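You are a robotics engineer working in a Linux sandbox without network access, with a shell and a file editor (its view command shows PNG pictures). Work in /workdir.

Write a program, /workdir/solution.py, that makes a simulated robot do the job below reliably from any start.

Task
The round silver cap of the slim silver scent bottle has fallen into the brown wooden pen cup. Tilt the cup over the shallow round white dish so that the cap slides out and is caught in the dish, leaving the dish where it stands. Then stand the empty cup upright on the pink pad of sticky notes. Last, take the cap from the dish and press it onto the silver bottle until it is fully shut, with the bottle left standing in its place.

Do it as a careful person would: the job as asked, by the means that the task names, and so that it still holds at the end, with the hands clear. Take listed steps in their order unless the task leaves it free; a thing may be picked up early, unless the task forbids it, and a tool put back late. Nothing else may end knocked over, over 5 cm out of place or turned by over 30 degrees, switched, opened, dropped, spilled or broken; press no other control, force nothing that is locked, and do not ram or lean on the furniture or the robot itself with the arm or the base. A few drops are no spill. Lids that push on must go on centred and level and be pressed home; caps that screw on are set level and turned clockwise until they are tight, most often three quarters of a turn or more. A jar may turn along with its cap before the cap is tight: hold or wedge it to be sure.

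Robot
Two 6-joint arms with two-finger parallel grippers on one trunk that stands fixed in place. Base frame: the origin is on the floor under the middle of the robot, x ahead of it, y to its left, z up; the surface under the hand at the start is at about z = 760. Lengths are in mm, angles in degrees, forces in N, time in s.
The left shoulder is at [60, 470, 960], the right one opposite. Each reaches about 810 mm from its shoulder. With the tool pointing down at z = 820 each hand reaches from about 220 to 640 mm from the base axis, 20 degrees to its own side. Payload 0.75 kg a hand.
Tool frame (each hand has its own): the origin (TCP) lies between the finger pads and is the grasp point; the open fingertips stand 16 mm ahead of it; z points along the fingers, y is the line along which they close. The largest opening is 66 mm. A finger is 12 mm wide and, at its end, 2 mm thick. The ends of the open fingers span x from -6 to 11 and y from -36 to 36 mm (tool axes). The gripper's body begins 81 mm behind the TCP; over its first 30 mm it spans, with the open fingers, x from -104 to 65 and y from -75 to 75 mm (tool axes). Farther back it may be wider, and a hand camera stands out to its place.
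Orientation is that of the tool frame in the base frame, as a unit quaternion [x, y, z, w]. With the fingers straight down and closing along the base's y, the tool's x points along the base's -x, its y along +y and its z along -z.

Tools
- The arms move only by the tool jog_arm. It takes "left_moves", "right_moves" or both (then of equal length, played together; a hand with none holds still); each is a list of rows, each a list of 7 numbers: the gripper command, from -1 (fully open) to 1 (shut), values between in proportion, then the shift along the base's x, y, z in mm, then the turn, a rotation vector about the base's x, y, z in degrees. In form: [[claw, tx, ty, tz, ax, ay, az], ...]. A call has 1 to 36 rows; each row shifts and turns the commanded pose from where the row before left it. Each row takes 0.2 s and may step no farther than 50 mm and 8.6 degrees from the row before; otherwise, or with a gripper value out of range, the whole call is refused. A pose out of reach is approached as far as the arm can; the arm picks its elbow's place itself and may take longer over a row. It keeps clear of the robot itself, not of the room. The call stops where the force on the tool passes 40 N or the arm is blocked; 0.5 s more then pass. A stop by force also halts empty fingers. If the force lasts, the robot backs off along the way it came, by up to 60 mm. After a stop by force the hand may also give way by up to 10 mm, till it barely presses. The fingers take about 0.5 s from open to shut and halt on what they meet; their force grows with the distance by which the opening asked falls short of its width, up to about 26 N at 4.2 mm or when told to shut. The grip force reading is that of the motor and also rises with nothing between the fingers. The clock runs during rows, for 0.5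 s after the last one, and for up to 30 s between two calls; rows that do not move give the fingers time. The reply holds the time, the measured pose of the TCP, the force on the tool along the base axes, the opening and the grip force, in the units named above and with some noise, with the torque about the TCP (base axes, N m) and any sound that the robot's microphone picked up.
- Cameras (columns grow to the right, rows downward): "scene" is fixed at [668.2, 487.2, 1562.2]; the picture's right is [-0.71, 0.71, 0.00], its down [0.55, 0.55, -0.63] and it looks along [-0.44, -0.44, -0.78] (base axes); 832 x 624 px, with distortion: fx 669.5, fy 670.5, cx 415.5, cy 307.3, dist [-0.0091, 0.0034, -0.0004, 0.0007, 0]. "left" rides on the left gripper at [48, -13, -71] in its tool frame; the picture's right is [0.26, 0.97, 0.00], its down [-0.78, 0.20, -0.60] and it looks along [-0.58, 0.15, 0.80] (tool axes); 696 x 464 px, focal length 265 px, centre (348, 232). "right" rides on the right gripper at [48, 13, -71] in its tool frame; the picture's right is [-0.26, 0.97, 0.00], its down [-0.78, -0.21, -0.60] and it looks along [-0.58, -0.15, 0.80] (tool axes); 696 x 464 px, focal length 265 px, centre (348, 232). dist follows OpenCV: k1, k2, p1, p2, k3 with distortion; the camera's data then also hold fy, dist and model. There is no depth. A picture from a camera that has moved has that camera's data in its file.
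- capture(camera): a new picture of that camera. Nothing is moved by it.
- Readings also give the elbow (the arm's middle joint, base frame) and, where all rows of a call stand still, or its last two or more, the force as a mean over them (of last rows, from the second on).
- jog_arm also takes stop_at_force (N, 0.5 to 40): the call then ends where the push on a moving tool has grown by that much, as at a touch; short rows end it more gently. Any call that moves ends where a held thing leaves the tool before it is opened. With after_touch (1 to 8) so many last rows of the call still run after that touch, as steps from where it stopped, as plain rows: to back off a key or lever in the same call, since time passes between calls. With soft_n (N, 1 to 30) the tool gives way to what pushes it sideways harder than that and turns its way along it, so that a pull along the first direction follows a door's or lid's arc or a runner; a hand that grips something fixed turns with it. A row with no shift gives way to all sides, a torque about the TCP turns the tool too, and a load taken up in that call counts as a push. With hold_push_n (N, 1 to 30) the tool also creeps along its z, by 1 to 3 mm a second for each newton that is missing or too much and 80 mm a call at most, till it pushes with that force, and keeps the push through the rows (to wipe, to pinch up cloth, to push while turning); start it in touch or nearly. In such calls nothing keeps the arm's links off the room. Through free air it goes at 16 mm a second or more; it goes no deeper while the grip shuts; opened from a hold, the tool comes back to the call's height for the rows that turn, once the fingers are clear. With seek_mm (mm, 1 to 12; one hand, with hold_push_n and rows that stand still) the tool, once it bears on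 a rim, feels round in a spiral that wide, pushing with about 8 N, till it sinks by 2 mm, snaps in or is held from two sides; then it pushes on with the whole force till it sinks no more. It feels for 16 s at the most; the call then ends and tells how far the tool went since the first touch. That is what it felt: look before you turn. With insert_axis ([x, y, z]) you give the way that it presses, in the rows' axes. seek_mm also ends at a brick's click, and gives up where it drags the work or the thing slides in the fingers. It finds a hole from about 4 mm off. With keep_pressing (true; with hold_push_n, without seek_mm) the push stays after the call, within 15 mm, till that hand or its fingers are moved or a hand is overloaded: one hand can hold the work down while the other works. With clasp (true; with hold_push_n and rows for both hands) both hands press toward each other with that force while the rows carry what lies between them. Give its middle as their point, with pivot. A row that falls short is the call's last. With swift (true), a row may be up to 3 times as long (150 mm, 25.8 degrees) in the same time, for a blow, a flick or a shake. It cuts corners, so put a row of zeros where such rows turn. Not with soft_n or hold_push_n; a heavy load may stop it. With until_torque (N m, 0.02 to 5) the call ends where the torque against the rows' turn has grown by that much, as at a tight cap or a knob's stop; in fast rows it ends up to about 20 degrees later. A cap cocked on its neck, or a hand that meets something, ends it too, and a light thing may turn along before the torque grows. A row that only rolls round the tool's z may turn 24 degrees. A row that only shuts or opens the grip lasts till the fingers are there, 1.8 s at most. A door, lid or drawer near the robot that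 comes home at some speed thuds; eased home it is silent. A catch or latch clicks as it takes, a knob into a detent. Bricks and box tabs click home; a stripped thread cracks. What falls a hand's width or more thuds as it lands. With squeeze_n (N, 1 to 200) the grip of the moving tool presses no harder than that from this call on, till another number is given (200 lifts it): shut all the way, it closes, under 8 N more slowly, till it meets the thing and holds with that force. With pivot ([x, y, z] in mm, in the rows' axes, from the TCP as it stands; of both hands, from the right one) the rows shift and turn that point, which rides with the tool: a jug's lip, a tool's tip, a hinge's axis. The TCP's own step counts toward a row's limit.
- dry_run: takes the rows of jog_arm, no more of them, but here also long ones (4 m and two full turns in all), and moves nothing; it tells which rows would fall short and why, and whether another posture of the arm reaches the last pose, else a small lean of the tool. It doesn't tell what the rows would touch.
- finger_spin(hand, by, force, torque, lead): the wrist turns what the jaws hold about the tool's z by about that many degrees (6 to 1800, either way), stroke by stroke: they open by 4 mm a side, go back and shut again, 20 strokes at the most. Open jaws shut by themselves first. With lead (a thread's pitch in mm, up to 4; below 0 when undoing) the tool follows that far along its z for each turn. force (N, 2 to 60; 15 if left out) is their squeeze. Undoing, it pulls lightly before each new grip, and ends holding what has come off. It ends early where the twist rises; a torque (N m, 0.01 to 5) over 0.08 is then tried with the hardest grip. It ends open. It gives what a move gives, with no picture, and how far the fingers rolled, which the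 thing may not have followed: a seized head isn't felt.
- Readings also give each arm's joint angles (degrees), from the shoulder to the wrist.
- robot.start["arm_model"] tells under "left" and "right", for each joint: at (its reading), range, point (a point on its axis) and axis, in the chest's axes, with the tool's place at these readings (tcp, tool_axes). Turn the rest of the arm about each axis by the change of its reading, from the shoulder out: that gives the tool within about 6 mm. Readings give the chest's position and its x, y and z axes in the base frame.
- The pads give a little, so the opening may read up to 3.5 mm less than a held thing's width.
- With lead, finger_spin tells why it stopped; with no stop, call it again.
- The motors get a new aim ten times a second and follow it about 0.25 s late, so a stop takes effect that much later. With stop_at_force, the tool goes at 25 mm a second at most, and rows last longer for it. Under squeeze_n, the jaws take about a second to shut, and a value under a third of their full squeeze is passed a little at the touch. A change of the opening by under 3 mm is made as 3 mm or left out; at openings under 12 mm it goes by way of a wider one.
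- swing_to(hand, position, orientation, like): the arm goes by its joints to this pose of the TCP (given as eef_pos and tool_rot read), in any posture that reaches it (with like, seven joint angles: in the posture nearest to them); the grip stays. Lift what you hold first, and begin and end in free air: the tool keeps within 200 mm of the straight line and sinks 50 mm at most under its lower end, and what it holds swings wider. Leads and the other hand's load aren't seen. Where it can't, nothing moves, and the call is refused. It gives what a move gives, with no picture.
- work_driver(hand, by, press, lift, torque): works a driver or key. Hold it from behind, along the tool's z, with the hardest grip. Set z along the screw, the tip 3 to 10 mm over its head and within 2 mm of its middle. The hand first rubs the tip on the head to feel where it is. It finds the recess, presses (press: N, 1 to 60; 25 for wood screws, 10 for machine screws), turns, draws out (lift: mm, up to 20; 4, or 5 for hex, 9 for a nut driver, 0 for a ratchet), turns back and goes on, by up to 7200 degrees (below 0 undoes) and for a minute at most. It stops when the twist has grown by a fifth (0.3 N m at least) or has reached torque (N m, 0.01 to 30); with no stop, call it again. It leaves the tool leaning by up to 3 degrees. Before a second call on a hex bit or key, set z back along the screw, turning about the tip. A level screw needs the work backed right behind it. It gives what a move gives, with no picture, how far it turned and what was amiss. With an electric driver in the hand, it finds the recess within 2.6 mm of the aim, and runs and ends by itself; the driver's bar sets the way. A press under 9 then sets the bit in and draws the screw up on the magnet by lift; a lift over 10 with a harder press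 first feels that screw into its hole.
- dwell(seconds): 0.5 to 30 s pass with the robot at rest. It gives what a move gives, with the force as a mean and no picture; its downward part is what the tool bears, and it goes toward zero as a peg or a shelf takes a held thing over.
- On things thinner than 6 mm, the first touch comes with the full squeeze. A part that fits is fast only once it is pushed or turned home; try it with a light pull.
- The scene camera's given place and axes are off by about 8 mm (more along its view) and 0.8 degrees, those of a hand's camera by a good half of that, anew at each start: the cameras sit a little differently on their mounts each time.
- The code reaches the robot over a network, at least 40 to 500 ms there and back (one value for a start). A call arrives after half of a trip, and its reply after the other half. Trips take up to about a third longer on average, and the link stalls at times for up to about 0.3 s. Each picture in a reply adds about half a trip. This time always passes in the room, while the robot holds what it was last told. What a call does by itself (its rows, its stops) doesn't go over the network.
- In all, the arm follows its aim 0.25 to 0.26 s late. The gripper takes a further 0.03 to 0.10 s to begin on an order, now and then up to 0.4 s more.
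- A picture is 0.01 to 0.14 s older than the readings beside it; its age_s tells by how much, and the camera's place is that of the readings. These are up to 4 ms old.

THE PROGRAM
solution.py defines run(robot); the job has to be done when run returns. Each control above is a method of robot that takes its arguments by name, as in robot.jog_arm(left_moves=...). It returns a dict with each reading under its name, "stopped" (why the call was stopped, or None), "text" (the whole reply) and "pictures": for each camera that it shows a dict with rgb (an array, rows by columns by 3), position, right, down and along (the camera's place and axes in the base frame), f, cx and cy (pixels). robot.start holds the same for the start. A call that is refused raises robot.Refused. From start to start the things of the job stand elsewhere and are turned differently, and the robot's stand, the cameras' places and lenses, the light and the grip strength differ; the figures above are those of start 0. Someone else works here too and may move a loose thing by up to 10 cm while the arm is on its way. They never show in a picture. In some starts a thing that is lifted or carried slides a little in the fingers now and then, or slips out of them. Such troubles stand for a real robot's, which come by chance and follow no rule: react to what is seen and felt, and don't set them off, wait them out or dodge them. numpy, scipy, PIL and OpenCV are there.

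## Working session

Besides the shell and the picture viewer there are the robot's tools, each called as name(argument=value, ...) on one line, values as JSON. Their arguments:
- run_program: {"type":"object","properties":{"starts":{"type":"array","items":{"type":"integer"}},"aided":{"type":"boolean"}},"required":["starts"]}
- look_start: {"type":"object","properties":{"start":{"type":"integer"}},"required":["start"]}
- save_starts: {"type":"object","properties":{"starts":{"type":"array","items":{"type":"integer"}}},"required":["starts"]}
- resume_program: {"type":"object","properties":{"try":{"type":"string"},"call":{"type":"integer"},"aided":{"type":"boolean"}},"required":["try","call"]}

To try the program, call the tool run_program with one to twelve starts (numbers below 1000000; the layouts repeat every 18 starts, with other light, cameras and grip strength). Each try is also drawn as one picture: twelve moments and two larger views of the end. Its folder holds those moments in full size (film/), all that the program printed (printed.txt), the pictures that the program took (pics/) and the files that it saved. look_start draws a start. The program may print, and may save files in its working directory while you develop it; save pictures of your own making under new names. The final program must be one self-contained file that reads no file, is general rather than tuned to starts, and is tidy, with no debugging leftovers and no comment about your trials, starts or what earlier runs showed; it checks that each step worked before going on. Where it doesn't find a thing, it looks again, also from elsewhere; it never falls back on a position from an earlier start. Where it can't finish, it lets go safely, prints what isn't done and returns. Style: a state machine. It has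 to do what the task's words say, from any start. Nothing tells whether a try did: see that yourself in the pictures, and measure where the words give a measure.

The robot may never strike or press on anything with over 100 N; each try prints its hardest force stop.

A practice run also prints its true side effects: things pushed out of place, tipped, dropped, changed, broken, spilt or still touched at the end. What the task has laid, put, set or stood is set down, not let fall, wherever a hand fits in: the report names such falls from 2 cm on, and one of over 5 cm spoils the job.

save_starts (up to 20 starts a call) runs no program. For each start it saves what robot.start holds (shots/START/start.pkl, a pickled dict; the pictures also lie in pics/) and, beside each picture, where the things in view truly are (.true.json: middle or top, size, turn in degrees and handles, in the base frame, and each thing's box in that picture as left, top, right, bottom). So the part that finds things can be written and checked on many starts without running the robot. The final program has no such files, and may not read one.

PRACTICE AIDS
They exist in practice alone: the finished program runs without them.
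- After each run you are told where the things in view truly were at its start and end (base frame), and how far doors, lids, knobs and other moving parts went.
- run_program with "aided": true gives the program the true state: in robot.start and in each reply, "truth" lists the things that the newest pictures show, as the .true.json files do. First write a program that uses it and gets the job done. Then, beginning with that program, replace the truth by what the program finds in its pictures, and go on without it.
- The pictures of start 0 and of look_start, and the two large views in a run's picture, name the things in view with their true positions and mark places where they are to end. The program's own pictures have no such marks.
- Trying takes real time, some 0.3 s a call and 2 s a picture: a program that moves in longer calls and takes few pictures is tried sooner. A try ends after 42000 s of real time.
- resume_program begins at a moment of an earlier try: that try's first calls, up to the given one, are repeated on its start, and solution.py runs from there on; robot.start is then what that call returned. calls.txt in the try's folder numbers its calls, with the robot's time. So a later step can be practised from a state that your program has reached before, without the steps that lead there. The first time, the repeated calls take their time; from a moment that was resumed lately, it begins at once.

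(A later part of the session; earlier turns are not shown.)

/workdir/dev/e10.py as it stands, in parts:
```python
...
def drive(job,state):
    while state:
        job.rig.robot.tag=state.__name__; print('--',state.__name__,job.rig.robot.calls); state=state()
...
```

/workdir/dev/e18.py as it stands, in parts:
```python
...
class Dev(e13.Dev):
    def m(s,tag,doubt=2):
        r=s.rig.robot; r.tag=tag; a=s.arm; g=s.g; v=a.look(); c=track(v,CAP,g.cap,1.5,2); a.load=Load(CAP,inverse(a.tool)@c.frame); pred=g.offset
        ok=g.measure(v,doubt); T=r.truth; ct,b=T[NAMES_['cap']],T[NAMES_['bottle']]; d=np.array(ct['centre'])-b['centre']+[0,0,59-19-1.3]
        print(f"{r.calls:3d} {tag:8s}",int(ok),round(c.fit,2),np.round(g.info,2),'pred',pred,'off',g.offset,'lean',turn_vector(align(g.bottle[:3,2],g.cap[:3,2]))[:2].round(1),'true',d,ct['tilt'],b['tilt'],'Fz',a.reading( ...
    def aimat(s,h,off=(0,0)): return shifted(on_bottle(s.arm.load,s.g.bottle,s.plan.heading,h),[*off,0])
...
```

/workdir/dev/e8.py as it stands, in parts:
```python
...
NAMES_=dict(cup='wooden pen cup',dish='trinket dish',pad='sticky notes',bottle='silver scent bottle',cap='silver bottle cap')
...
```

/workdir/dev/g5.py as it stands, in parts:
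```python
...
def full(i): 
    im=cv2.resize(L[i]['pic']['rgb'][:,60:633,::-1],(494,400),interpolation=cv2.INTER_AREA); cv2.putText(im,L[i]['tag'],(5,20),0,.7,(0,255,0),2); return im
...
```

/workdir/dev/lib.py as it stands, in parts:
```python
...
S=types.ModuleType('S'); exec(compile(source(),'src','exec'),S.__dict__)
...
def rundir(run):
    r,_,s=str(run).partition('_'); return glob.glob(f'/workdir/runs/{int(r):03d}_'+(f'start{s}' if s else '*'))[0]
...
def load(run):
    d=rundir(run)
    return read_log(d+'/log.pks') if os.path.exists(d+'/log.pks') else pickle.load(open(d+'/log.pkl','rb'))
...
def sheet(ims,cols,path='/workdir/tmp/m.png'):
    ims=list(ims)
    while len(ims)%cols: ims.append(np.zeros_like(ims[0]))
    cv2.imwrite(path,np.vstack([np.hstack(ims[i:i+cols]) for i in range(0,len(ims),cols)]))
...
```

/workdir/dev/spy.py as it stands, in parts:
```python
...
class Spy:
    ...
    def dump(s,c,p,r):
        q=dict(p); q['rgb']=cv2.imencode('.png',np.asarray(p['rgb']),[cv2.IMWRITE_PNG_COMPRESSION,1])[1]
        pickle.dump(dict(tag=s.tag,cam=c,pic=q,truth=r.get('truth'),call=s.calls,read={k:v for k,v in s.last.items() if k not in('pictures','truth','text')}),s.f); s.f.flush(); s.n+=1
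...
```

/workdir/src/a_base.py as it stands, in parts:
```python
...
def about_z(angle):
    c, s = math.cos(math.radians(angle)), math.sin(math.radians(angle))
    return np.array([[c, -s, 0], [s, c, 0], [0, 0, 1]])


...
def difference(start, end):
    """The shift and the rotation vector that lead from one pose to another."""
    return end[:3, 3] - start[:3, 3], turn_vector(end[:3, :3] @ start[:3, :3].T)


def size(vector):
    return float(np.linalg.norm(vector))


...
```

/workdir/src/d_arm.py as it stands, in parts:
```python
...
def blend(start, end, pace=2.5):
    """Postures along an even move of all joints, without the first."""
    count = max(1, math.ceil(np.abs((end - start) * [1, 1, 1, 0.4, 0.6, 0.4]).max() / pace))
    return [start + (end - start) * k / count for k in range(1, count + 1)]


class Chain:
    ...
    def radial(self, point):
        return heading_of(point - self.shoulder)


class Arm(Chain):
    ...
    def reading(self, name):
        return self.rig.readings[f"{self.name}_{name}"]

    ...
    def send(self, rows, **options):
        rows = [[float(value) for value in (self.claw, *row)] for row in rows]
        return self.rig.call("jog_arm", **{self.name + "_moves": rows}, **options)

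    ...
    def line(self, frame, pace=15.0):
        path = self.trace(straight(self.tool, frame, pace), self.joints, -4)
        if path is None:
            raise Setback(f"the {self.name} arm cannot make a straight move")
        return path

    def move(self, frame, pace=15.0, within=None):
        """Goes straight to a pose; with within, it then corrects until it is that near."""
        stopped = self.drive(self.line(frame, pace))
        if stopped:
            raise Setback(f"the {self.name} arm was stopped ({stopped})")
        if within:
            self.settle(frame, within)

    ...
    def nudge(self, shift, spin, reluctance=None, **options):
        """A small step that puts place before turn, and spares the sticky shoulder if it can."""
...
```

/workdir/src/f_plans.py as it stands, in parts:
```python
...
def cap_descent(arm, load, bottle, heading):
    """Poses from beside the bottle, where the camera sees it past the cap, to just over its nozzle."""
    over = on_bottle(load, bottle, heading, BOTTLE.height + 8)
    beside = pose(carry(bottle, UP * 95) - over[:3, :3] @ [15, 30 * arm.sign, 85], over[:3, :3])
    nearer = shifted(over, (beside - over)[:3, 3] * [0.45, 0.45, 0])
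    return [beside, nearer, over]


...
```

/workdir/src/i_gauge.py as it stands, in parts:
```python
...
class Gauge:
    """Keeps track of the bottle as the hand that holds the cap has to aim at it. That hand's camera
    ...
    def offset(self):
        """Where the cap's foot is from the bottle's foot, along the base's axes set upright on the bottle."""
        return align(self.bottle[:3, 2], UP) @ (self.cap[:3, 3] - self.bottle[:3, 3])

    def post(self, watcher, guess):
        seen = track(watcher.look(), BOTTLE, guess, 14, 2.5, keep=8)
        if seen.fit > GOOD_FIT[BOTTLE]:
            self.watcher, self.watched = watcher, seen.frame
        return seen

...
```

```bash
cd /workdir && cat runs/026*/dbg.txt | tail -n +15 | sed 's/  */ /g' | cut -c1-200
```

```text
33 load 0.6 0.76 (array([-0.59, 0.33, 0.96]), array([-0.32, 0.54, 0.69])) 23.9 | cap [483.0, 44.0, 812.0] t90
-- reach_bottle 33
post (-15, 40, 165, 119, 24) [ 53.66 36.56 80.61 47.75 21.31 -59.28]
-- fit_cap 38
heading 53.60818964865812 [ 22.85 8.97 140.19 -45.85 -41.01 23.16]
post 0.6163086569585852 [ 427.26 -141.28 760.41]
 40 beside 1 0.74 [0.53 0.82] pred [-13.81 -69.17 115.32] off [-10.62 -81.49 114.95] lean [-0.6 -2.2] true [-12. -80. 115.7] 2 0 Fz 7.3
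 42 nearer 1 0.68 [0.71 0.59] pred [ -5.34 -29.87 126.93] off [ -7.03 -30.51 126.77] lean [ 1. -0.5] true [ -6. -29. 127.7] 2 0 Fz 2.1
 45 over 1 0.71 [ 0.71 0.47 0.47 0.66 -2.98] pred [ 0.38 -0.52 126.44] off [ 1.38 0.87 126.75] lean [-1. 0.4] true [ 2. 1. 126.7] 3 0 Fz 3.1
 48 high 1 0.7 [0.75 0.41 0.45 0.65 0.59] pred [ 2.39 -0.57 122.89] off [ 2.06 -0.99 121.88] lean [ 0.4 -1.1] true [ 2. 0. 122.7] 2 0 Fz 6.0
 58 hover7 1 0.76 [0.76 0.43 0.5 0.64 0.55] pred [ 0.19 0.25 119.56] off [ 0.92 0.71 119.37] lean [ 0.2 -0.8] true [ 1. 1. 120.7] 3 0 Fz 4.9
 want [-0. -0.]
 61 down116 1 0.73 [ 0.73 0.41 0.44 0.69 -0.92] pred [ 1.89 -2.15 116.32] off [ 1.37 -2.13 116.93] lean [0.3 0.4] true [ 2. -1. 117.7] 4 0 Fz 1.5
 64 down113.5 1 0.76 [ 0.75 0.41 0.45 0.69 -1.06] pred [ 2.47 -1.78 116.33] off [ 1.78 -2.86 116.59] lean [-0.4 0.3] true [ 2. -1. 116.7] 4 1 Fz 1.3
 BLOCKED
 68 up 1 0.71 [0.75 0.42 0.51 0.64 0.53] pred [ 1.12 -1.01 121.55] off [ 1.99 -0.33 120.94] lean [ 1.3 -1.6] true [ 2. 0. 121.7] 2 0 Fz 5.3
 71 high 1 0.76 [ 0.7 0.44 0.45 0.65 -0.21] pred [ -0.65 -2.43 122.49] off [ -0.7 -1.51 122.6 ] lean [0.1 0.5] true [ 0. -1. 123.7] 4 0 Fz -11.1
 81 hover7 1 0.76 [ 0.68 0.43 0.46 0.62 -0.37] pred [ 2.29 -1.32 118.95] off [ 2.52 -1.38 119.04] lean [ 0.1 -1. ] true [ 2. -1. 119.7] 3 0 Fz 2.3
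 want [ 0.95 -0.31]
 84 down116 1 0.75 [ 0.76 0.41 0.46 0.69 -1.33] pred [ 1.52 -2.08 116.5 ] off [ 1.55 -2.22 116.63] lean [-0.5 0.3] true [ 1. -2. 116.7] 3 0 Fz 2.0
 87 down113.5 1 0.74 [ 0.71 0.41 0.42 0.7 -0.43] pred [ 2.29 -0.98 116.35] off [ 1.11 -2.49 116.42] lean [-0.5 1. ] true [ 2. 0. 116.7] 4 1 Fz 4.1
 BLOCKED
 91 up 1 0.72 [ 0.7 0.42 0.47 0.63 -0.37] pred [ 1.03 -0.16 122. ] off [ 1.99 1.45 121.59] lean [ 1.2 -0.9] true [ 2. 1. 122.7] 2 0 Fz 5.8
 94 high 1 0.75 [0.67 0.43 0.48 0.64 0.29] pred [ 1.19 -0.6 121.61] off [ 1.26 -0.39 121.21] lean [ 0.3 -0.7] true [ 1. 0. 122.7] 3 0 Fz -9.7
104 hover7 1 0.74 [ 0.67 0.42 0.44 0.63 -0.09] pred [ 2.39 1.93 120.56] off [ 2.33 1.78 120.75] lean [ 0.6 -0.6] true [ 2. 2. 121.7] 3 0 Fz -4.5
 want [0.93 1.18]
107 down116 1 0.73 [ 0.7 0.44 0.48 0.64 -1. ] pred [ 1.41 0.17 118.03] off [ 1.2 0.26 118.74] lean [0.3 0.4] true [ 2. 1. 118.7] 4 0 Fz -7.9
110 down113.5 1 0.75 [ 0.75 0.47 0.43 0.7 -1.72] pred [ -0.7 -1.26 114.33] off [ -0.13 -0.54 114.4 ] lean [-2.5 3.5] true [ 0. 0. 114.7] 5 0 Fz -8.1
 IN
114 up 1 0.69 [ 0.63 0.42 0.46 0.63 -1.42] pred [ 0.62 4.13 123.04] off [ 0.48 3.75 122.6 ] lean [-0.8 1.5] true [ 1. 4. 123.7] 3 0 Fz -3.5
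117 high 1 0.72 [ 0.75 0.43 0.45 0.7 -3.7 ] pred [ 1.76 -0.12 115.43] off [ 1.25 0.57 116.26] lean [-2.1 1.4] true [ 2. -1. 116.7] 1 0 Fz 6.9
127 hover7 1 0.69 [ 0.71 0.43 0.51 0.69 -2.99] pred [ 1.31 -1.12 118.22] off [ 1.41 -1.44 118.05] lean [-0.7 0.3] true [ 2. -4. 118.7] 1 0 Fz 1.6
 want [ 1.89 -0.64]
130 down116 1 0.71 [ 0.77 0.46 0.5 0.7 -3.34] pred [ 0.93 -2.05 116.25] off [ 1.22 -1.81 116.35] lean [-1.2 -0.5] true [ 1. -4. 116.7] 1 0 Fz 1.4
133 down113.5 1 0.69 [ 0.64 0.43 0.47 0.69 -0.58] pred [ 2.42 -0.67 116.58] off [ 0.61 -2.36 116.39] lean [-2.9 0.7] true [ 1. -3. 116.7] 1 1 Fz 0.6
 BLOCKED
137 up 1 0.73 [ 0.69 0.45 0.48 0.65 -2.76] pred [ -0.95 -0.85 120.47] off [ 0.83 -0.16 120.99] lean [0.7 0.2] true [ 1. -2. 120.7] 3 0 Fz 5.1
140 high 1 0.71 [0.7 0.42 0.44 0.65 0.31] pred [ -0.23 3.29 125.13] off [ 0.27 2.45 124.08] lean [ 2.6 -2.2] true [ 0. 1. 125.7] 3 0 Fz -9.5
147 hover5 1 0.68 [ 0.74 0.45 0.49 0.64 -0.11] pred [ -0.18 2.47 118.94] off [ -0.95 2.31 119.17] lean [ 1.3 -1.9] true [ -1. 2. 119.7] 1 0 Fz -9.1
 want [-0.94 2.31]
150 down116 1 0.75 [ 0.76 0.41 0.49 0.71 -1.79] pred [ -0.26 1.55 116.92] off [ -0.29 1.78 117.36] lean [ 1.1 -1.9] true [ -1. 2. 117.7] 1 0 Fz -8.4
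153 down113.5 1 0.73 [ 0.77 0.42 0.45 0.71 -2.39] pred [ -0.47 1.07 116.67] off [ -0.01 1.74 116.3 ] lean [ 0.1 -1. ] true [ 0. 2. 116.7] 2 0 Fz -7.3
 BLOCKED
157 up 1 0.75 [ 0.68 0.43 0.49 0.66 -0.83] pred [ 2.8 6.18 125.9 ] off [ 3.05 6.06 125.5 ] lean [ 1.8 -3.3] true [ 2. 5. 126.7] 1 0 Fz -3.1
160 high 1 0.74 [ 0.71 0.46 0.46 0.64 -0.27] pred [ -0.92 -2.84 119.8 ] off [ -1.58 -2.15 119.7 ] lean [0. 1.1] true [ -1. -2. 120.7] 4 0 Fz -11.1
170 hover7 1 0.73 [ 0.71 0.44 0.47 0.63 -0.6 ] pred [ -0.02 1.32 118.54] off [ -0.19 0.7 118.92] lean [ 1.1 -0.8] true [ 0. 1. 119.7] 2 0 Fz 3.6
 want [-0. 0.]
173 down116 1 0.73 [ 0.73 0.44 0.44 0.69 -2.21] pred [ -0.25 -1.59 116.15] off [ -0.14 -1.23 116.64] lean [0. 0.7] true [ 0. -1. 116.7] 2 0 Fz 2.4
176 down113.5 1 0.69 [ 0.73 0.48 0.42 0.7 -2.02] pred [ 1.8 1.47 116. ] off [ 0.1 -1.32 115.57] lean [ 3.4 -1.2] true [ 0. 0. 116.7] 3 2 Fz 0.6
 BLOCKED
180 up 1 0.65 [ 0.77 0.44 0.47 0.63 -2.26] pred [ -0.97 0.15 121.34] off [ 1.56 3.69 121.29] lean [ 4.8 -3.7] true [ 0. 2. 121.7] 5 0 Fz 6.3
183 high 1 0.74 [ 0.74 0.48 0.43 0.62 -0.58] pred [ 1.92 -1.34 120.64] off [ 0.22 -1.12 119.95] lean [0.2 0.5] true [ 0. -2. 120.7] 2 0 Fz -9.0
188 hover3 1 0.67 [ 0.75 0.51 0.37 0.61 -1.45] pred [ 0.06 -1.37 118.4 ] off [ -0.04 -1.48 118.86] lean [-1.1 2.3] true [ 0. -2. 119.7] 2 0 Fz -8.9
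 want [ 0.47 -0.88]
191 down116 1 0.7 [0.82 0.5 0.34 0.66 0. ] pred [ -0.87 -2.69 116.77] off [ -1.54 -3.67 116.77] lean [-3. 3.8] true [ 0. -2. 117.7] 3 0 Fz -8.9
194 down113.5 1 0.73 [0.84 0.5 0.32 0.71 0. ] pred [ -0.33 -3.57 116.73] off [ -1.43 -3.42 116.75] lean [-4.3 3.7] true [ 1. -2. 116.7] 3 0 Fz -4.6
 BLOCKED
198 up 1 0.72 [ 0.78 0.49 0.44 0.64 -2.67] pred [ 0.55 1.47 124.77] off [ 2.15 2.54 125.17] lean [-0.4 0.8] true [ 2. 2. 125.7] 1 0 Fz -4.1
201 high 1 0.71 [ 0.73 0.51 0.4 0.64 -0.34] pred [ -1.71 0.14 119.04] off [ -1.67 -0.84 118.73] lean [-0.2 0.1] true [ -2. -1. 119.7] 0 0 Fz 4.3
207 hover4 1 0.71 [ 0.75 0.51 0.43 0.62 -0.96] pred [ -1.37 0.53 118.89] off [ -1.15 0.95 118.69] lean [-1. 1.] true [ -2. 1. 119.7] 1 0 Fz 1.9
 want [-1.26 0.81]
210 down116 1 0.65 [0.77 0.49 0.35 0.69 0. ] pred [ -2.34 -1.05 115.93] off [ -3.16 -1.99 116.54] lean [-2.4 1.9] true [ -2. -1. 116.7] 1 0 Fz 0.8
213 down113.5 1 0.65 [ 0.79 0.5 0.39 0.69 -1.39] pred [ -1.38 -0.38 116.92] off [ -1.96 -0.68 116.67] lean [-3.4 2.2] true [ -2. 0. 116.7] 2 1 Fz 2.4
 BLOCKED
217 up 1 0.73 [ 0.71 0.49 0.41 0.63 -1.2 ] pred [ -1.95 2.32 122. ] off [ -0.45 3.65 121.81] lean [-1.1 0.5] true [ -1. 3. 122.7] 0 0 Fz 4.4
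220 high 1 0.67 [ 0.68 0.48 0.41 0.63 -0.4 ] pred [ -0.96 0.46 121.64] off [ -0.53 0.52 121.41] lean [ 0.4 -0.1] true [ -1. 0. 122.7] 2 0 Fz -2.7
224 hover2 1 0.73 [ 0.7 0.53 0.4 0.63 -1.1 ] pred [ -2.03 -0.82 118.5 ] off [ -2.02 -0.99 118.92] lean [-0.1 0.2] true [ -3. -2. 119.7] 1 0 Fz -4.2
 want [-1.9 -0.61]
227 down116 1 0.72 [0.81 0.49 0.32 0.69 0. ] pred [ -2.85 -1.38 116. ] off [ -4.49 -2.96 116.67] lean [0.5 0. ] true [ -4. -2. 116.7] 0 0 Fz -4.4
230 down113.5 1 0.64 [ 0.82 0.5 0.36 0.73 -0.84] pred [ -4.93 -2.28 117.2 ] off [ -4.14 -1.67 116.56] lean [-2.5 2.1] true [ -4. 0. 116.7] 2 0 Fz -3.7
 BLOCKED
234 up 1 0.68 [ 0.73 0.49 0.43 0.65 -0.17] pred [ -3.88 1.55 123.03] off [ -3.14 2.52 122.36] lean [ 0. -0.1] true [ -4. 2. 123.7] 1 0 Fz -0.7
237 high 1 0.71 [ 0.72 0.48 0.45 0.63 -0.03] pred [ 1.25 -0.44 119.17] off [ 0.56 -0.47 119.91] lean [-1.3 0.7] true [ 0. -1. 120.7] 1 0 Fz 3.7
240 hover1 1 0.69 [0.68 0.47 0.38 0.62 0.51] pred [ 2.21 0.12 119.05] off [ 2.21 -0.4 119.1 ] lean [-0.9 2. ] true [ 2. -1. 119.7] 2 0 Fz 3.7
 want [2.46 0.43]
243 down116 1 0.74 [0.7 0.48 0.35 0.68 0. ] pred [ 3.52 -2.71 116.58] off [ 3.56 -2.88 116.78] lean [-1.4 1.9] true [ 3. -3. 116.7] 1 0 Fz 2.4
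246 down113.5 1 0.72 [ 0.75 0.47 0.37 0.69 -0.44] pred [ 3.74 -1.39 116.61] off [ 3.01 -2.39 116.25] lean [-2. 1.] true [ 4. -2. 116.7] 0 1 Fz 4.4
 BLOCKED
250 up 1 0.71 [ 0.79 0.47 0.41 0.64 -3.42] pred [ 4.45 1.46 123.57] off [ 6.14 3.71 124.28] lean [ 1.7 -1. ] true [ 5. 2. 124.7] 3 0 Fz 4.7
253 high 1 0.7 [ 0.73 0.46 0.41 0.62 -2.41] pred [ 1.58 -0.85 125.51] off [ 1.06 -1.46 125.06] lean [ 0.7 -0.3] true [ 0. -2. 125.7] 1 0 Fz -8.4
263 hover7 1 0.67 [ 0.71 0.47 0.43 0.63 -1.39] pred [ 1.77 0.67 120.06] off [ 1.65 0.67 120.06] lean [ 1.2 -0.9] true [ 1. 0. 120.7] 2 0 Fz 4.5
 want [ 0. -0.]
266 down116 1 0.71 [ 0.82 0.48 0.42 0.67 -1.78] pred [ 0.75 -0.34 116.02] off [ 0.29 0.2 116.39] lean [-0.2 -1.3] true [ 0. -1. 116.7] 1 0 Fz 1.3
269 down113.5 1 0.65 [ 0.86 0.49 0.38 0.66 -2.62] pred [ -0.98 -0.29 113.23] off [ -0.1 0.36 113.36] lean [-1.1 -0.2] true [ -1. -1. 113.7] 1 0 Fz 2.1
 IN
273 up 1 0.64 [ 0.65 0.47 0.46 0.65 -1.12] pred [ -0.23 4.49 121.66] off [ -0.2 3.26 120.84] lean [ 2.1 -1. ] true [ -1. 2. 121.7] 3 0 Fz 4.9
276 high 1 0.73 [ 0.71 0.52 0.38 0.63 -0.36] pred [ -0.4 -1.26 118.68] off [ -1.37 -2.14 118.89] lean [-0. 0.3] true [ -2. -2. 119.7] 0 0 Fz -9.8
280 hover2 1 0.66 [ 0.76 0.53 0.37 0.65 -0.28] pred [ -1.85 -0.95 118.65] off [ -1.9 -0.95 118.57] lean [-1.1 1.2] true [ -2. 0. 119.7] 1 0 Fz -8.9
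 want [-0.97 -0.24]
283 down116 1 0.65 [ 0.79 0.5 0.35 0.7 -1.41] pred [ -1.83 -2.18 116.41] off [ -1.61 -1.46 116.63] lean [-3.2 2. ] true [ -2. -1. 116.7] 2 0 Fz -8.0
286 down113.5 1 0.7 [ 0.85 0.51 0.46 0.72 -1.82] pred [ -1.45 -2.08 116.59] off [ -1.32 -0.91 116.65] lean [-5. 2.6] true [ -2. -1. 116.7] 3 0 Fz -6.4
 BLOCKED
290 up 1 0.71 [ 0.75 0.48 0.4 0.64 -3.14] pred [ -0.5 3.51 124.19] off [ -0.34 2.35 124.66] lean [-1.3 0.3] true [ -1. 2. 124.7] 1 0 Fz -3.3
293 high 1 0.68 [ 0.78 0.48 0.45 0.69 -1.85] pred [ 0.03 0.64 116.57] off [ -0.01 0.36 116.62] lean [ 0.4 -0.4] true [ -1. 0. 116.7] 1 0 Fz 6.2
303 hover7 1 0.65 [ 0.81 0.5 0.38 0.69 -1.06] pred [ -1.37 0.12 118.57] off [ -1.94 0.49 117.87] lean [-3.1 0.7] true [ -2. 1. 118.7] 2 0 Fz -6.4
 want [-0.72 1.32]
306 down116 1 0.67 [0.82 0.5 0.33 0.72 0. ] pred [ -2.5 -0.3 116.08] off [ -2.89 -1.03 116.21] lean [-4.6 1.5] true [ -3. 0. 116.7] 3 0 Fz -8.8
309 down113.5 1 0.7 [ 0.83 0.51 0.46 0.71 -1.4 ] pred [ -1.65 -1.12 116.81] off [ -1.92 -0.36 116.71] lean [-5.9 2.3] true [ -2. 0. 116.7] 4 0 Fz -5.5
 BLOCKED
313 up 1 0.72 [ 0.74 0.48 0.41 0.64 -2.07] pred [ 0.16 3.4 124.2 ] off [ 0.88 3.19 124.47] lean [-1.6 -0.4] true [ 0. 3. 125.7] 1 0 Fz -3.1
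316 high 1 0.72 [ 0.75 0.47 0.4 0.6 -2.37] pred [ 1.82 -3.53 123.77] off [ 2.51 -3.31 124.02] lean [ 0.5 -0.5] true [ 2. -4. 124.7] 2 0 Fz 5.4
326 hover7 1 0.73 [ 0.82 0.49 0.43 0.69 -2.06] pred [ 1.25 -2.63 117.76] off [ 0.46 -2.11 117.83] lean [-0.3 -1.5] true [ 0. -4. 118.7] 1 0 Fz -0.3
 want [ 0.47 -1.94]
329 down116 1 0.74 [ 0.81 0.49 0.41 0.7 -1.73] pred [ 1.17 -3.74 116.4 ] off [ 0.74 -3.72 116.47] lean [-1.4 -1.4] true [ 1. -5. 116.7] 0 0 Fz 1.2
332 down113.5 1 0.7 [0.86 0.49 0.36 0.68 5.56] pred [ 1.34 -1.53 116.58] off [ -3.79 -9.29 116.23] lean [-0.4 -0.6] true [ 1. -4. 116.7] 0 1 Fz 0.5
 BLOCKED
336 up 1 0.71 [ 0.76 0.48 0.4 0.66 -4.18] pred [ -3.39 -7.05 121.95] off [ 2.48 -0.31 123.06] lean [ 1.5 -1. ] true [ 2. -1. 122.7] 2 0 Fz 3.0
```

```bash
cd /workdir && cat > dev/e19.py <<'E'
import sys; sys.path.insert(0,'/workdir/dev')
from lib import *
def run(robot):
    rig=Rig(robot); out=[]
    for a in rig.arms: a.run(blend(a.joints,S.PARKED,4))
    a=rig.arms[1]; a.run(blend(a.joints,np.array([35,15,118,-30,-36,17.]),3))
    for name,row,n in(('zero',[0]*6,8),('z-',[0,0,-.3,0,0,0],70),('z+',[0,0,.3,0,0,0],0),('x',[.3,0,0,0,0,0],30),('y',[0,.3,0,0,0,0],30),('rx',[0,0,0,.1,0,0],25),('rz',[0,0,0,0,0,.1],25)):
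        for k in range(n):
            a.send([row]); out.append((name,a.tool,np.delete(a.reading('joint angles'),2),a.reading('force'),a.reading('torque')))
    pickle.dump(out,open('id.pkl','wb'))
E
cp dev/e19.py solution.py
```

```text
(no output)
```

run_program(starts=[2], aided=true)

```text
start 2: the program ran to its end; ended at 174 s after 193 calls; force stops 0; side effects: none; picture: runs/027_start2/film.png
truly, at the start (base frame, mm): wooden pen cup middle [422.0, 152.0, 812.0], turned -168.0 degrees; trinket dish middle [495.0, 41.0, 772.0], turned -1.0 degrees; sticky notes middle [561.0, 240.0, 765.0], turned 5.0 degrees; silver scent bottle middle [429.0, -139.0, 819.0], turned -4.0 degrees; silver bottle cap middle [422.0, 152.0, 787.0], turned -168.0 degrees
truly, at the end (base frame, mm): wooden pen cup middle [422.0, 152.0, 812.0], turned -168.0 degrees; trinket dish middle [495.0, 41.0, 772.0], turned -1.0 degrees; sticky notes middle [561.0, 240.0, 765.0], turned 5.0 degrees; silver scent bottle middle [429.0, -139.0, 819.0], turned -4.0 degrees; silver bottle cap middle [422.0, 152.0, 787.0], turned -168.0 degrees; mug middle [765.0, -280.0, 807.0], turned -125.0 degrees; mug middle [695.0, -380.0, 807.0], turned -80.0 degrees; creased handkerchief middle [768.0, 47.0, 777.0], its own corners [[626.0, 185.0, 778.0], [628.0, -74.0, 780.0], [893.0, -80.0, 777.0], [891.0, 179.0, 781.0]], 100% lying open; table ironing board middle [765.0, 50.0, 768.0], turned -90.0 degrees; teaspoon middle [590.0, -420.0, 767.0], turned -78.0 degrees; dial middle [865.0, -250.0, 808.0], turned to 0.0 degrees (shut 0.0, open 355.0)
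truly, parts that move: dial turns from 0 (shut) to 355 (open) degrees: 0 at the start, 0 to 0 on the way, 0 at the end; kettle switch turns from 0 (shut) to 14 (open) degrees: 0 at the start, 0 to 0 on the way, 0 at the end; spray bottle trigger turns from 0 (shut) to 20 (open) degrees: -0 at the start, -0 to -0 on the way, -0 at the end
```

```bash
cd /workdir/dev && cat > t23.py <<'E'
from lib import *
D=pickle.load(open(rundir(sys.argv[1])+'/id.pkl','rb')); n=len(D); W=1800
def plot(Y,sc,names):
    im=np.full((300,W,3),255,np.uint8); X=np.arange(n)*(W-20)/n+10
    for g in np.arange(-20,21):
        if abs(g*sc)<150: cv2.line(im,(0,int(150-g*sc)),(W,int(150-g*sc)),(230,230,230))
    for k in range(Y.shape[1]):
        col=[(0,0,220),(0,160,0),(220,0,0),(0,160,200),(200,0,200),(0,0,0)][k]; y=Y[:,k]-(Y[:,k].max()+Y[:,k].min())/2
        cv2.polylines(im,[np.c_[X,150-y*sc].astype(int)],False,col,1,cv2.LINE_AA); cv2.putText(im,names[k],(5+60*k,290),0,.5,col)
    for i in range(n):
        if i==0 or D[i][0]!=D[i-1][0]: cv2.line(im,(int(X[i]),0),(int(X[i]),300),(150,150,150)); cv2.putText(im,D[i][0],(int(X[i])+3,14),0,.5,(0,0,0))
    return im
sheet([plot(np.array([d[1][:3,3] for d in D]),14,'xyz'),plot(np.array([d[2] for d in D]),45,'012345'),plot(np.array([difference(D[0][1],d[1])[1] for d in D]),70,['rx','ry','rz']),plot(np.array([d[3] for d in D]),8,['fx','fy','fz'])],1)
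E
python3 t23.py 27
```

```text
(no output)
```

View /workdir/tmp/m.png

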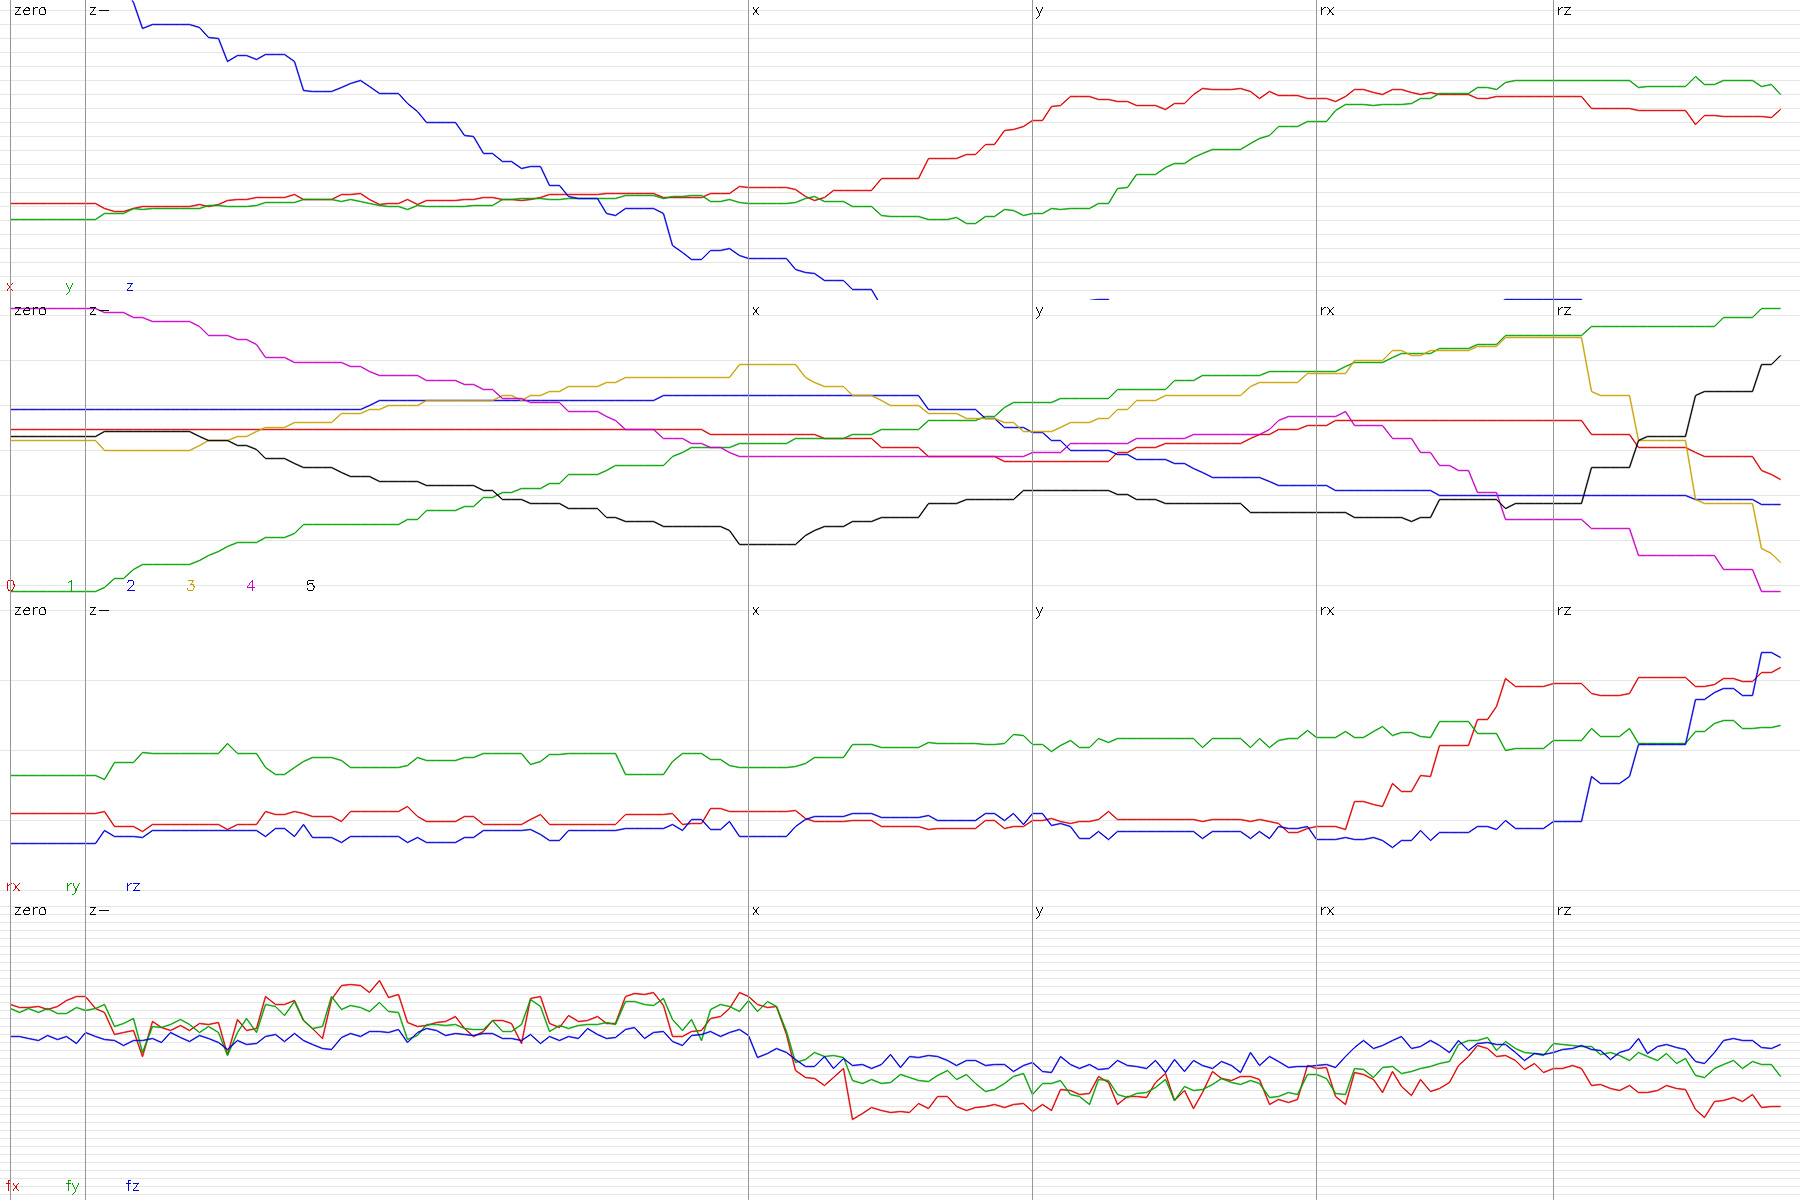

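```bash
cd /workdir && cat > dev/e20.py <<'E'
import sys; sys.path.insert(0,'/workdir/dev')
from lib import *
from e8 import tell,NAMES_
from e10 import drive
import e18,traceback
class Dev(e18.Dev):
    def fit_cap(s):
        a=s.arm; s.g=g=Gauge(a,s.layout[BOTTLE]); print('heading',s.plan.heading,a.joints); p=g.post(s.obs,s.layout[BOTTLE]); print('post',p.fit,p.frame[:3,3])
        w=g.watcher; g.watcher=None; s.m('beside',18)
        a.move(cap_descent(a,a.load,g.bottle,s.plan.heading)[1],8,within=3); s.m('nearer',5)
        a.move(s.aimat(128),8,within=2); g.watcher=w; s.m('over',3)
        slant=(about_z(a.radial(g.bottle[:3,3]))@[-.3,.2,0])[:2]
        for k in range(8):
            a.move(s.aimat(NECK+26,slant*24),8); a.move(s.aimat(NECK+17,slant*15),5); looks=[9,5,3]; log=[]; low=0
            for n in range(60):
                off=g.offset; h=off[2]-NECK
                if looks and h<looks[0]:
                    looks=[x for x in looks if x<=h]; s.m('glide',2); off=g.offset; h=off[2]-NECK
                err=slant*max(h-4,0)-off[:2]; log.append(np.r_[off[:2],h])
                dz=np.clip(.3*h,.8,2.5) if h>3.5 or size(err)<.5 or h<1.2 else 0
                low+=dz*(h<1)
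                if h<-2.5 or low>5.5: break
                a.send([[*(.6*err*(h>.8)),-dz,0,0,0]])
            print('   ',' '.join('%.1f,%.1f,%.1f'%tuple(x) for x in log if x[2]<6))
            s.m('down'); print('      IN' if g.offset[2]<115.5 else '      BLOCKED',n)
            a.nudge(UP*5,np.zeros(3),1e4); a.nudge(UP*3,np.zeros(3),1e4); s.m('up',3)
def run(robot):
    so=sys.stdout; sys.stdout=open('dbg.txt','w',buffering=1)
    try:
        job=Dev(Spy(robot)); job.out=so; drive(job,job.resumed)
    except Exception: traceback.print_exc(file=sys.stdout); print(traceback.format_exc()[-200:],file=so)
    finally: sys.stdout=so
E
cp dev/e20.py solution.py
```

```text
(no output)
```

resume_program(try="014_start2", call=71, aided=true)

```text
start 2: the program ran to its end; ended at 426 s after 359 calls; force stops 0; side effects: chrome scent/cap is still touched; picture: runs/028_start2/film.png
truly, at the start (base frame, mm): wooden pen cup middle [422.0, 152.0, 812.0], turned -168.0 degrees; trinket dish middle [495.0, 41.0, 772.0], turned -1.0 degrees; sticky notes middle [561.0, 240.0, 765.0], turned 5.0 degrees; silver scent bottle middle [429.0, -139.0, 819.0], turned -4.0 degrees; silver bottle cap middle [422.0, 152.0, 787.0], turned -168.0 degrees
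truly, at the end (base frame, mm): wooden pen cup middle [563.0, 238.0, 822.0], turned -132.0 degrees; trinket dish middle [495.0, 41.0, 772.0], turned -1.0 degrees; sticky notes middle [561.0, 240.0, 765.0], turned 5.0 degrees; silver scent bottle middle [427.0, -138.0, 820.0], turned -4.0 degrees; silver bottle cap middle [424.0, -138.0, 898.0], turned 154.0 degrees; mug middle [695.0, -380.0, 807.0], turned -80.0 degrees; teaspoon middle [590.0, -420.0, 767.0], turned -78.0 degrees; mug middle [765.0, -280.0, 807.0], turned -125.0 degrees; creased handkerchief middle [768.0, 47.0, 777.0], its own corners [[626.0, 185.0, 778.0], [628.0, -74.0, 780.0], [893.0, -80.0, 777.0], [891.0, 179.0, 781.0]], 100% lying open; table ironing board middle [765.0, 50.0, 768.0], turned -90.0 degrees
truly, parts that move: dial turns from 0 (shut) to 355 (open) degrees: 0 at the start, 0 to 0 on the way, 0 at the end
```

```bash
cd /workdir && cat runs/028*/dbg.txt | tail -n +23 | sed 's/  */ /g' | grep -v ' up ' | cut -c1-330
```

```text
 45 over 1 0.74 [ 0.71 0.46 0.48 0.68 -3.15] pred [ 0.95 0.86 126.76] off [ 1.86 3.36 126.75] lean [-0.6 -0.6] true [ 2. 3. 126.7] 1 0 Fz 2.2
 51 glide 1 0.69 [0.74 0.44 0.47 0.68 0.48] pred [ -4.02 -1.32 123.35] off [ -3.52 -1.37 122.63] lean [ 1.8 -0.7] true [ -4. -2. 123.7] 2 0 Fz 5.9
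 54 glide 1 0.67 [ 0.75 0.45 0.49 0.68 -0.58] pred [ -2.41 -0.62 121.17] off [ -1.84 -0.03 121.14] lean [ 2.5 -0.9] true [ -2. -1. 121.7] 2 0 Fz 4.4
 58 glide 1 0.69 [0.7 0.44 0.51 0.67 0.7 ] pred [ 0.27 0.87 119.58] off [ 0.08 0.26 119.2 ] lean [ 2.6 -0.8] true [ 0. 0. 120.7] 2 0 Fz 5.6
 -3.5,-1.4,5.8 -1.8,-0.0,4.3 0.3,1.2,3.1 0.1,0.3,2.4 0.6,-0.4,2.5 0.6,-0.4,2.5 0.6,-0.4,2.5 0.7,-0.4,2.7 1.2,-0.5,2.9 1.7,-0.6,3.3 0.9,0.7,3.6 0.8,0.8,3.6 0.4,0.8,3.4 -0.0,0.3,2.9 -0.2,0.3,2.7 -0.1,0.6,3.2 0.4,0.7,3.2 0.2,0.6,3.2 0.2,0.6,3.2 -1.0,-0.1,2.0 -1.0,-0.1,2.0 -1.0,-0.1,2.0 -1.1,-0.6,1.2 -1.1,-0.6,1.2 -0.5,-1.5,-1.3 -0.
 87 down 1 0.71 [ 0.75 0.46 0.49 0.72 -1.87] pred [ 1.62 -0.4 115.53] off [ -0.3 -0.92 115.77] lean [ 2.8 -1. ] true [ 0. -1. 116.7] 2 1 Fz 7.6
 BLOCKED 32
 97 glide 1 0.68 [ 0.76 0.44 0.52 0.67 -0.61] pred [ -4.07 0.27 123.39] off [ -3.91 0.96 122.91] lean [ 0.3 -1.1] true [ -4. 1. 123.7] 1 0 Fz 4.2
100 glide 1 0.73 [ 0.74 0.45 0.46 0.67 -0.07] pred [ -2.52 0.35 121.73] off [ -2.88 0.24 121.32] lean [ 0.9 -2. ] true [ -3. 0. 122.7] 1 0 Fz 4.1
103 glide 1 0.72 [ 0.75 0.45 0.5 0.66 -0.07] pred [ -1.33 0.2 120.24] off [ -1.15 0.32 119.98] lean [ 0.9 -2. ] true [ -2. 0. 120.7] 1 0 Fz 4.4
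 -2.9,0.2,4.5 -1.2,0.3,3.2 0.2,0.1,3.3 0.3,0.1,3.3 0.3,0.4,1.2 0.9,-0.2,1.5 1.4,-0.2,1.9 1.5,-0.3,2.0 1.8,-0.4,2.1 1.6,0.1,2.1 0.6,-0.1,1.1 0.8,0.3,1.6 0.3,1.1,2.1 -0.4,1.2,1.9 -0.4,1.2,1.8 -0.8,1.2,1.5 -0.4,0.0,1.0 -0.6,-0.3,0.9 -0.6,0.1,1.4 -0.3,-0.4,1.3 -0.2,-0.4,1.4 -0.1,-0.4,0.9 -0.0,-0.4,0.2 0.4,-0.0,-0.2 0.2,-0.2,-0.4 0.3
129 down 1 0.73 [ 0.7 0.46 0.49 0.72 -2.47] pred [ -0.09 -0.05 115.39] off [ 0.15 -0.05 115.92] lean [ 0.5 -0.7] true [ -1. -1. 116.7] 1 0 Fz 5.5
 BLOCKED 28
139 glide 1 0.7 [0.71 0.45 0.47 0.68 0.03] pred [ -4.05 -0.88 123.47] off [ -4.58 -0.68 122.77] lean [ 0.8 -1.1] true [ -5. -1. 123.7] 2 0 Fz 5.0
143 glide 1 0.72 [0.7 0.45 0.5 0.68 0.34] pred [ -1.43 -0.68 119.75] off [ -1.19 -0.7 119.65] lean [ 0.8 -1.1] true [ -2. -1. 120.7] 2 0 Fz 3.8
147 glide 1 0.72 [0.7 0.43 0.49 0.67 0.79] pred [ 0.85 0.29 118.91] off [ 0.2 -0.02 118.74] lean [ 0.4 -1.5] true [ 0. 0. 119.7] 2 0 Fz 4.7
 -4.6,-0.7,6.0 -2.3,-0.9,5.3 -1.2,-0.7,2.9 -0.0,0.1,3.5 0.2,-0.0,1.9 0.4,-0.1,0.6 0.6,0.2,1.0 0.8,0.2,-0.2 0.9,0.4,-1.2 1.0,0.4,-2.0 1.3,0.5,-2.9
155 down 1 0.72 [ 0.75 0.47 0.45 0.73 -2.91] pred [ 0.6 0.62 114.5 ] off [ 0.29 1.83 115.35] lean [-1.6 0.2] true [ 1. 1. 115.7] 1 0 Fz 5.9
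 IN 12
164 glide 1 0.65 [0.66 0.47 0.44 0.66 0.97] pred [ -4.47 -1.08 124.76] off [ -5.27 -1.08 124.53] lean [-0.3 1.1] true [ -5. -1. 125.7] 3 0 Fz 4.0
168 glide 1 0.74 [0.7 0.46 0.49 0.68 1.07] pred [ -1.26 -0.62 120.48] off [ -1.22 -0.78 120.16] lean [0.3 0.1] true [ -1. -1. 121.7] 3 0 Fz 4.0
172 glide 1 0.76 [0.7 0.45 0.49 0.67 0.17] pred [ 0.08 -0.29 119.31] off [ -0.19 -0.21 119.53] lean [ 0.8 -0.4] true [ 0. 0. 120.7] 3 0 Fz 5.9
 -3.9,-0.6,5.6 -1.2,-0.8,3.4 -1.2,-0.8,3.4 -0.2,-0.2,2.7 -0.2,-0.2,2.8 0.2,-0.4,2.4 1.2,0.3,2.4 1.2,0.4,1.9 1.2,0.4,1.9 1.5,0.5,2.3 1.2,0.9,2.4 1.2,0.9,2.4 0.7,0.3,1.4 -0.5,-0.5,0.2 -0.7,0.0,0.7 -0.9,0.2,1.0 -0.7,0.4,1.5 -0.9,0.5,1.4 -0.8,0.1,1.2 -0.2,0.0,1.6 0.4,0.1,2.5 0.4,0.1,2.2 0.9,-0.2,1.1 1.4,-0.1,0.4 0.9,0.1,-0.1 0.8,-0.
198 down 1 0.78 [ 0.68 0.46 0.44 0.71 -1.06] pred [ 1.3 0.22 113.33] off [ 1.11 -0.38 113.64] lean [0.8 0.3] true [ 1. 0. 114.7] 2 0 Fz 6.1
 IN 29
207 glide 1 0.69 [0.72 0.47 0.47 0.65 0.37] pred [ -5.48 0.37 125.35] off [ -5.8 0.69 124.28] lean [-0.5 -0.6] true [ -6. 1. 125.7] 2 0 Fz 4.4
211 glide 1 0.71 [ 0.7 0.46 0.5 0.66 -0.18] pred [ -2.33 0.08 119.85] off [ -2.29 0.21 120.25] lean [ 0.6 -1.1] true [ -3. 0. 121.7] 2 0 Fz 5.5
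215 glide 1 0.72 [0.69 0.44 0.47 0.65 1.09] pred [ -0.12 0.41 119.12] off [ -0.41 -0.19 118.9 ] lean [ 0.7 -1.5] true [ -1. 0. 119.7] 2 0 Fz 4.7
 -3.7,1.1,5.5 -2.3,0.2,3.5 -1.2,0.1,4.3 -0.4,-0.2,2.1 -0.4,-0.1,1.6 0.9,0.1,-0.4 1.0,0.1,-0.5 1.2,0.0,-1.3 1.6,-0.1,-1.0 2.3,0.0,-0.7 2.0,-0.0,-1.4 2.1,0.1,-1.8
225 down 1 0.73 [ 0.67 0.39 0.49 0.73 -1. ] pred [ 2.37 0.2 115.53] off [ 2.32 0.21 115.78] lean [ 1. -1.7] true [ 2. 0. 116.7] 2 0 Fz 6.0
 BLOCKED 13
236 glide 1 0.71 [0.67 0.45 0.45 0.67 1.13] pred [ -1.3 -1.56 122.66] off [ -2.23 -1.1 121.78] lean [-1.2 -0.4] true [ -2. 0. 122.7] 4 0 Fz 3.8
239 glide 1 0.74 [0.69 0.47 0.47 0.66 0.87] pred [ -1.02 -0.27 119.65] off [ -1.24 -0.25 119.94] lean [-1.4 0.6] true [ -1. 0. 121.7] 4 0 Fz 4.0
 -2.2,-1.1,5.0 -1.2,-0.2,3.1 -0.1,0.7,3.4 -0.1,0.7,3.4 0.0,0.5,3.3 0.0,0.5,3.3 0.4,0.3,3.6 0.5,0.4,4.2 0.9,0.7,5.0 1.2,0.6,4.9 0.2,0.2,3.5 0.1,0.2,3.5 0.5,0.2,1.3 -0.3,-0.5,0.1 -0.4,-0.5,0.2 -0.2,-0.5,0.1 -0.3,-0.3,-0.8 -0.1,-0.1,-1.2 -0.2,-0.2,-2.4 0.2,-0.2,-3.4
259 down 1 0.75 [ 0.72 0.47 0.43 0.74 -0.69] pred [ 0.34 -0.16 113.43] off [ 0.82 -0.39 114.12] lean [-1. -0.] true [ 0. 0. 114.7] 4 0 Fz 6.9
 IN 22
268 glide 1 0.69 [0.73 0.49 0.41 0.64 1.23] pred [ -4.73 -0.55 125.05] off [ -7.43 -3.74 122.67] lean [-0.2 0.2] true [ -7. -4. 124.7] 3 0 Fz 5.4
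271 glide 1 0.7 [0.73 0.47 0.46 0.66 1.18] pred [ -3.53 -0.74 121.15] off [ -3.74 -0.96 121.44] lean [-0.1 -0.4] true [ -4. -1. 122.7] 3 0 Fz 3.2
274 glide 1 0.76 [ 0.75 0.47 0.47 0.66 -0.04] pred [ -1.95 0.74 119.93] off [ -2.1 0.73 120.02] lean [ 0.5 -0.6] true [ -2. 1. 120.7] 3 0 Fz 4.1
 -7.4,-3.7,5.9 -3.7,-1.0,4.6 -2.1,0.7,3.2 -1.3,0.4,2.4 -0.9,0.8,2.9 -0.1,0.6,3.4 0.4,-0.3,3.0 0.4,-0.1,3.3 0.9,-0.2,3.3 0.9,-0.2,3.3 0.9,-0.2,3.3 1.0,-0.2,3.4 1.0,-0.2,3.4 1.1,0.3,3.5 1.0,0.3,3.5 1.1,0.3,3.5 0.2,-0.3,2.1 0.5,-0.3,3.0 -0.3,1.0,3.3 -0.8,0.8,2.7 -0.9,0.8,2.4 -1.1,0.8,2.4 -1.2,0.8,2.4 -0.4,0.4,3.0 -0.2,-0.0,3.0 -0.2
320 down 1 0.71 [ 0.71 0.46 0.44 0.75 -2.18] pred [ 0.48 0.74 115.95] off [ -0.38 0.03 116.28] lean [ 1.9 -2.6] true [ 0. 0. 116.7] 2 1 Fz 8.7
 BLOCKED 47
331 glide 1 0.7 [0.73 0.45 0.48 0.68 1.24] pred [ -2.82 0.15 123.65] off [ -3.39 0.5 122.44] lean [-1.1 1. ] true [ -3. 1. 124.7] 5 0 Fz 4.8
334 glide 1 0.73 [0.68 0.45 0.48 0.67 1.31] pred [ -1.06 -0.85 120.62] off [ -1.4 -0.68 120.8 ] lean [-1. 0.7] true [ -1. 0. 122.7] 5 0 Fz 4.1
337 glide 1 0.72 [0.67 0.45 0.5 0.67 0.26] pred [ -0.72 0.05 119.69] off [ -0.38 0.38 120.03] lean [-0.9 0.8] true [ 0. 1. 121.7] 5 0 Fz 6.0
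 -3.4,0.5,5.6 -1.4,-0.7,4.0 -0.4,0.4,3.2 0.9,-0.1,3.3 0.9,-0.1,3.3 1.1,-0.2,3.4 1.4,-0.4,3.6 1.8,-0.3,4.2 2.0,0.5,5.3 1.4,0.9,5.3 0.2,0.1,3.5 0.2,0.2,1.7 0.5,0.1,1.0 0.2,-0.0,0.9 -0.6,0.5,-0.3 -0.6,0.5,-0.3 -0.5,0.6,-1.0 -0.4,0.9,-1.0 -0.1,1.6,-0.9
355 down 1 0.74 [ 0.77 0.45 0.47 0.74 -0.93] pred [ 0.08 1.79 115.75] off [ -0.65 0.01 116.51] lean [0.3 0.2] true [ 0. 1. 116.7] 4 1 Fz 9.3
 BLOCKED 21
```

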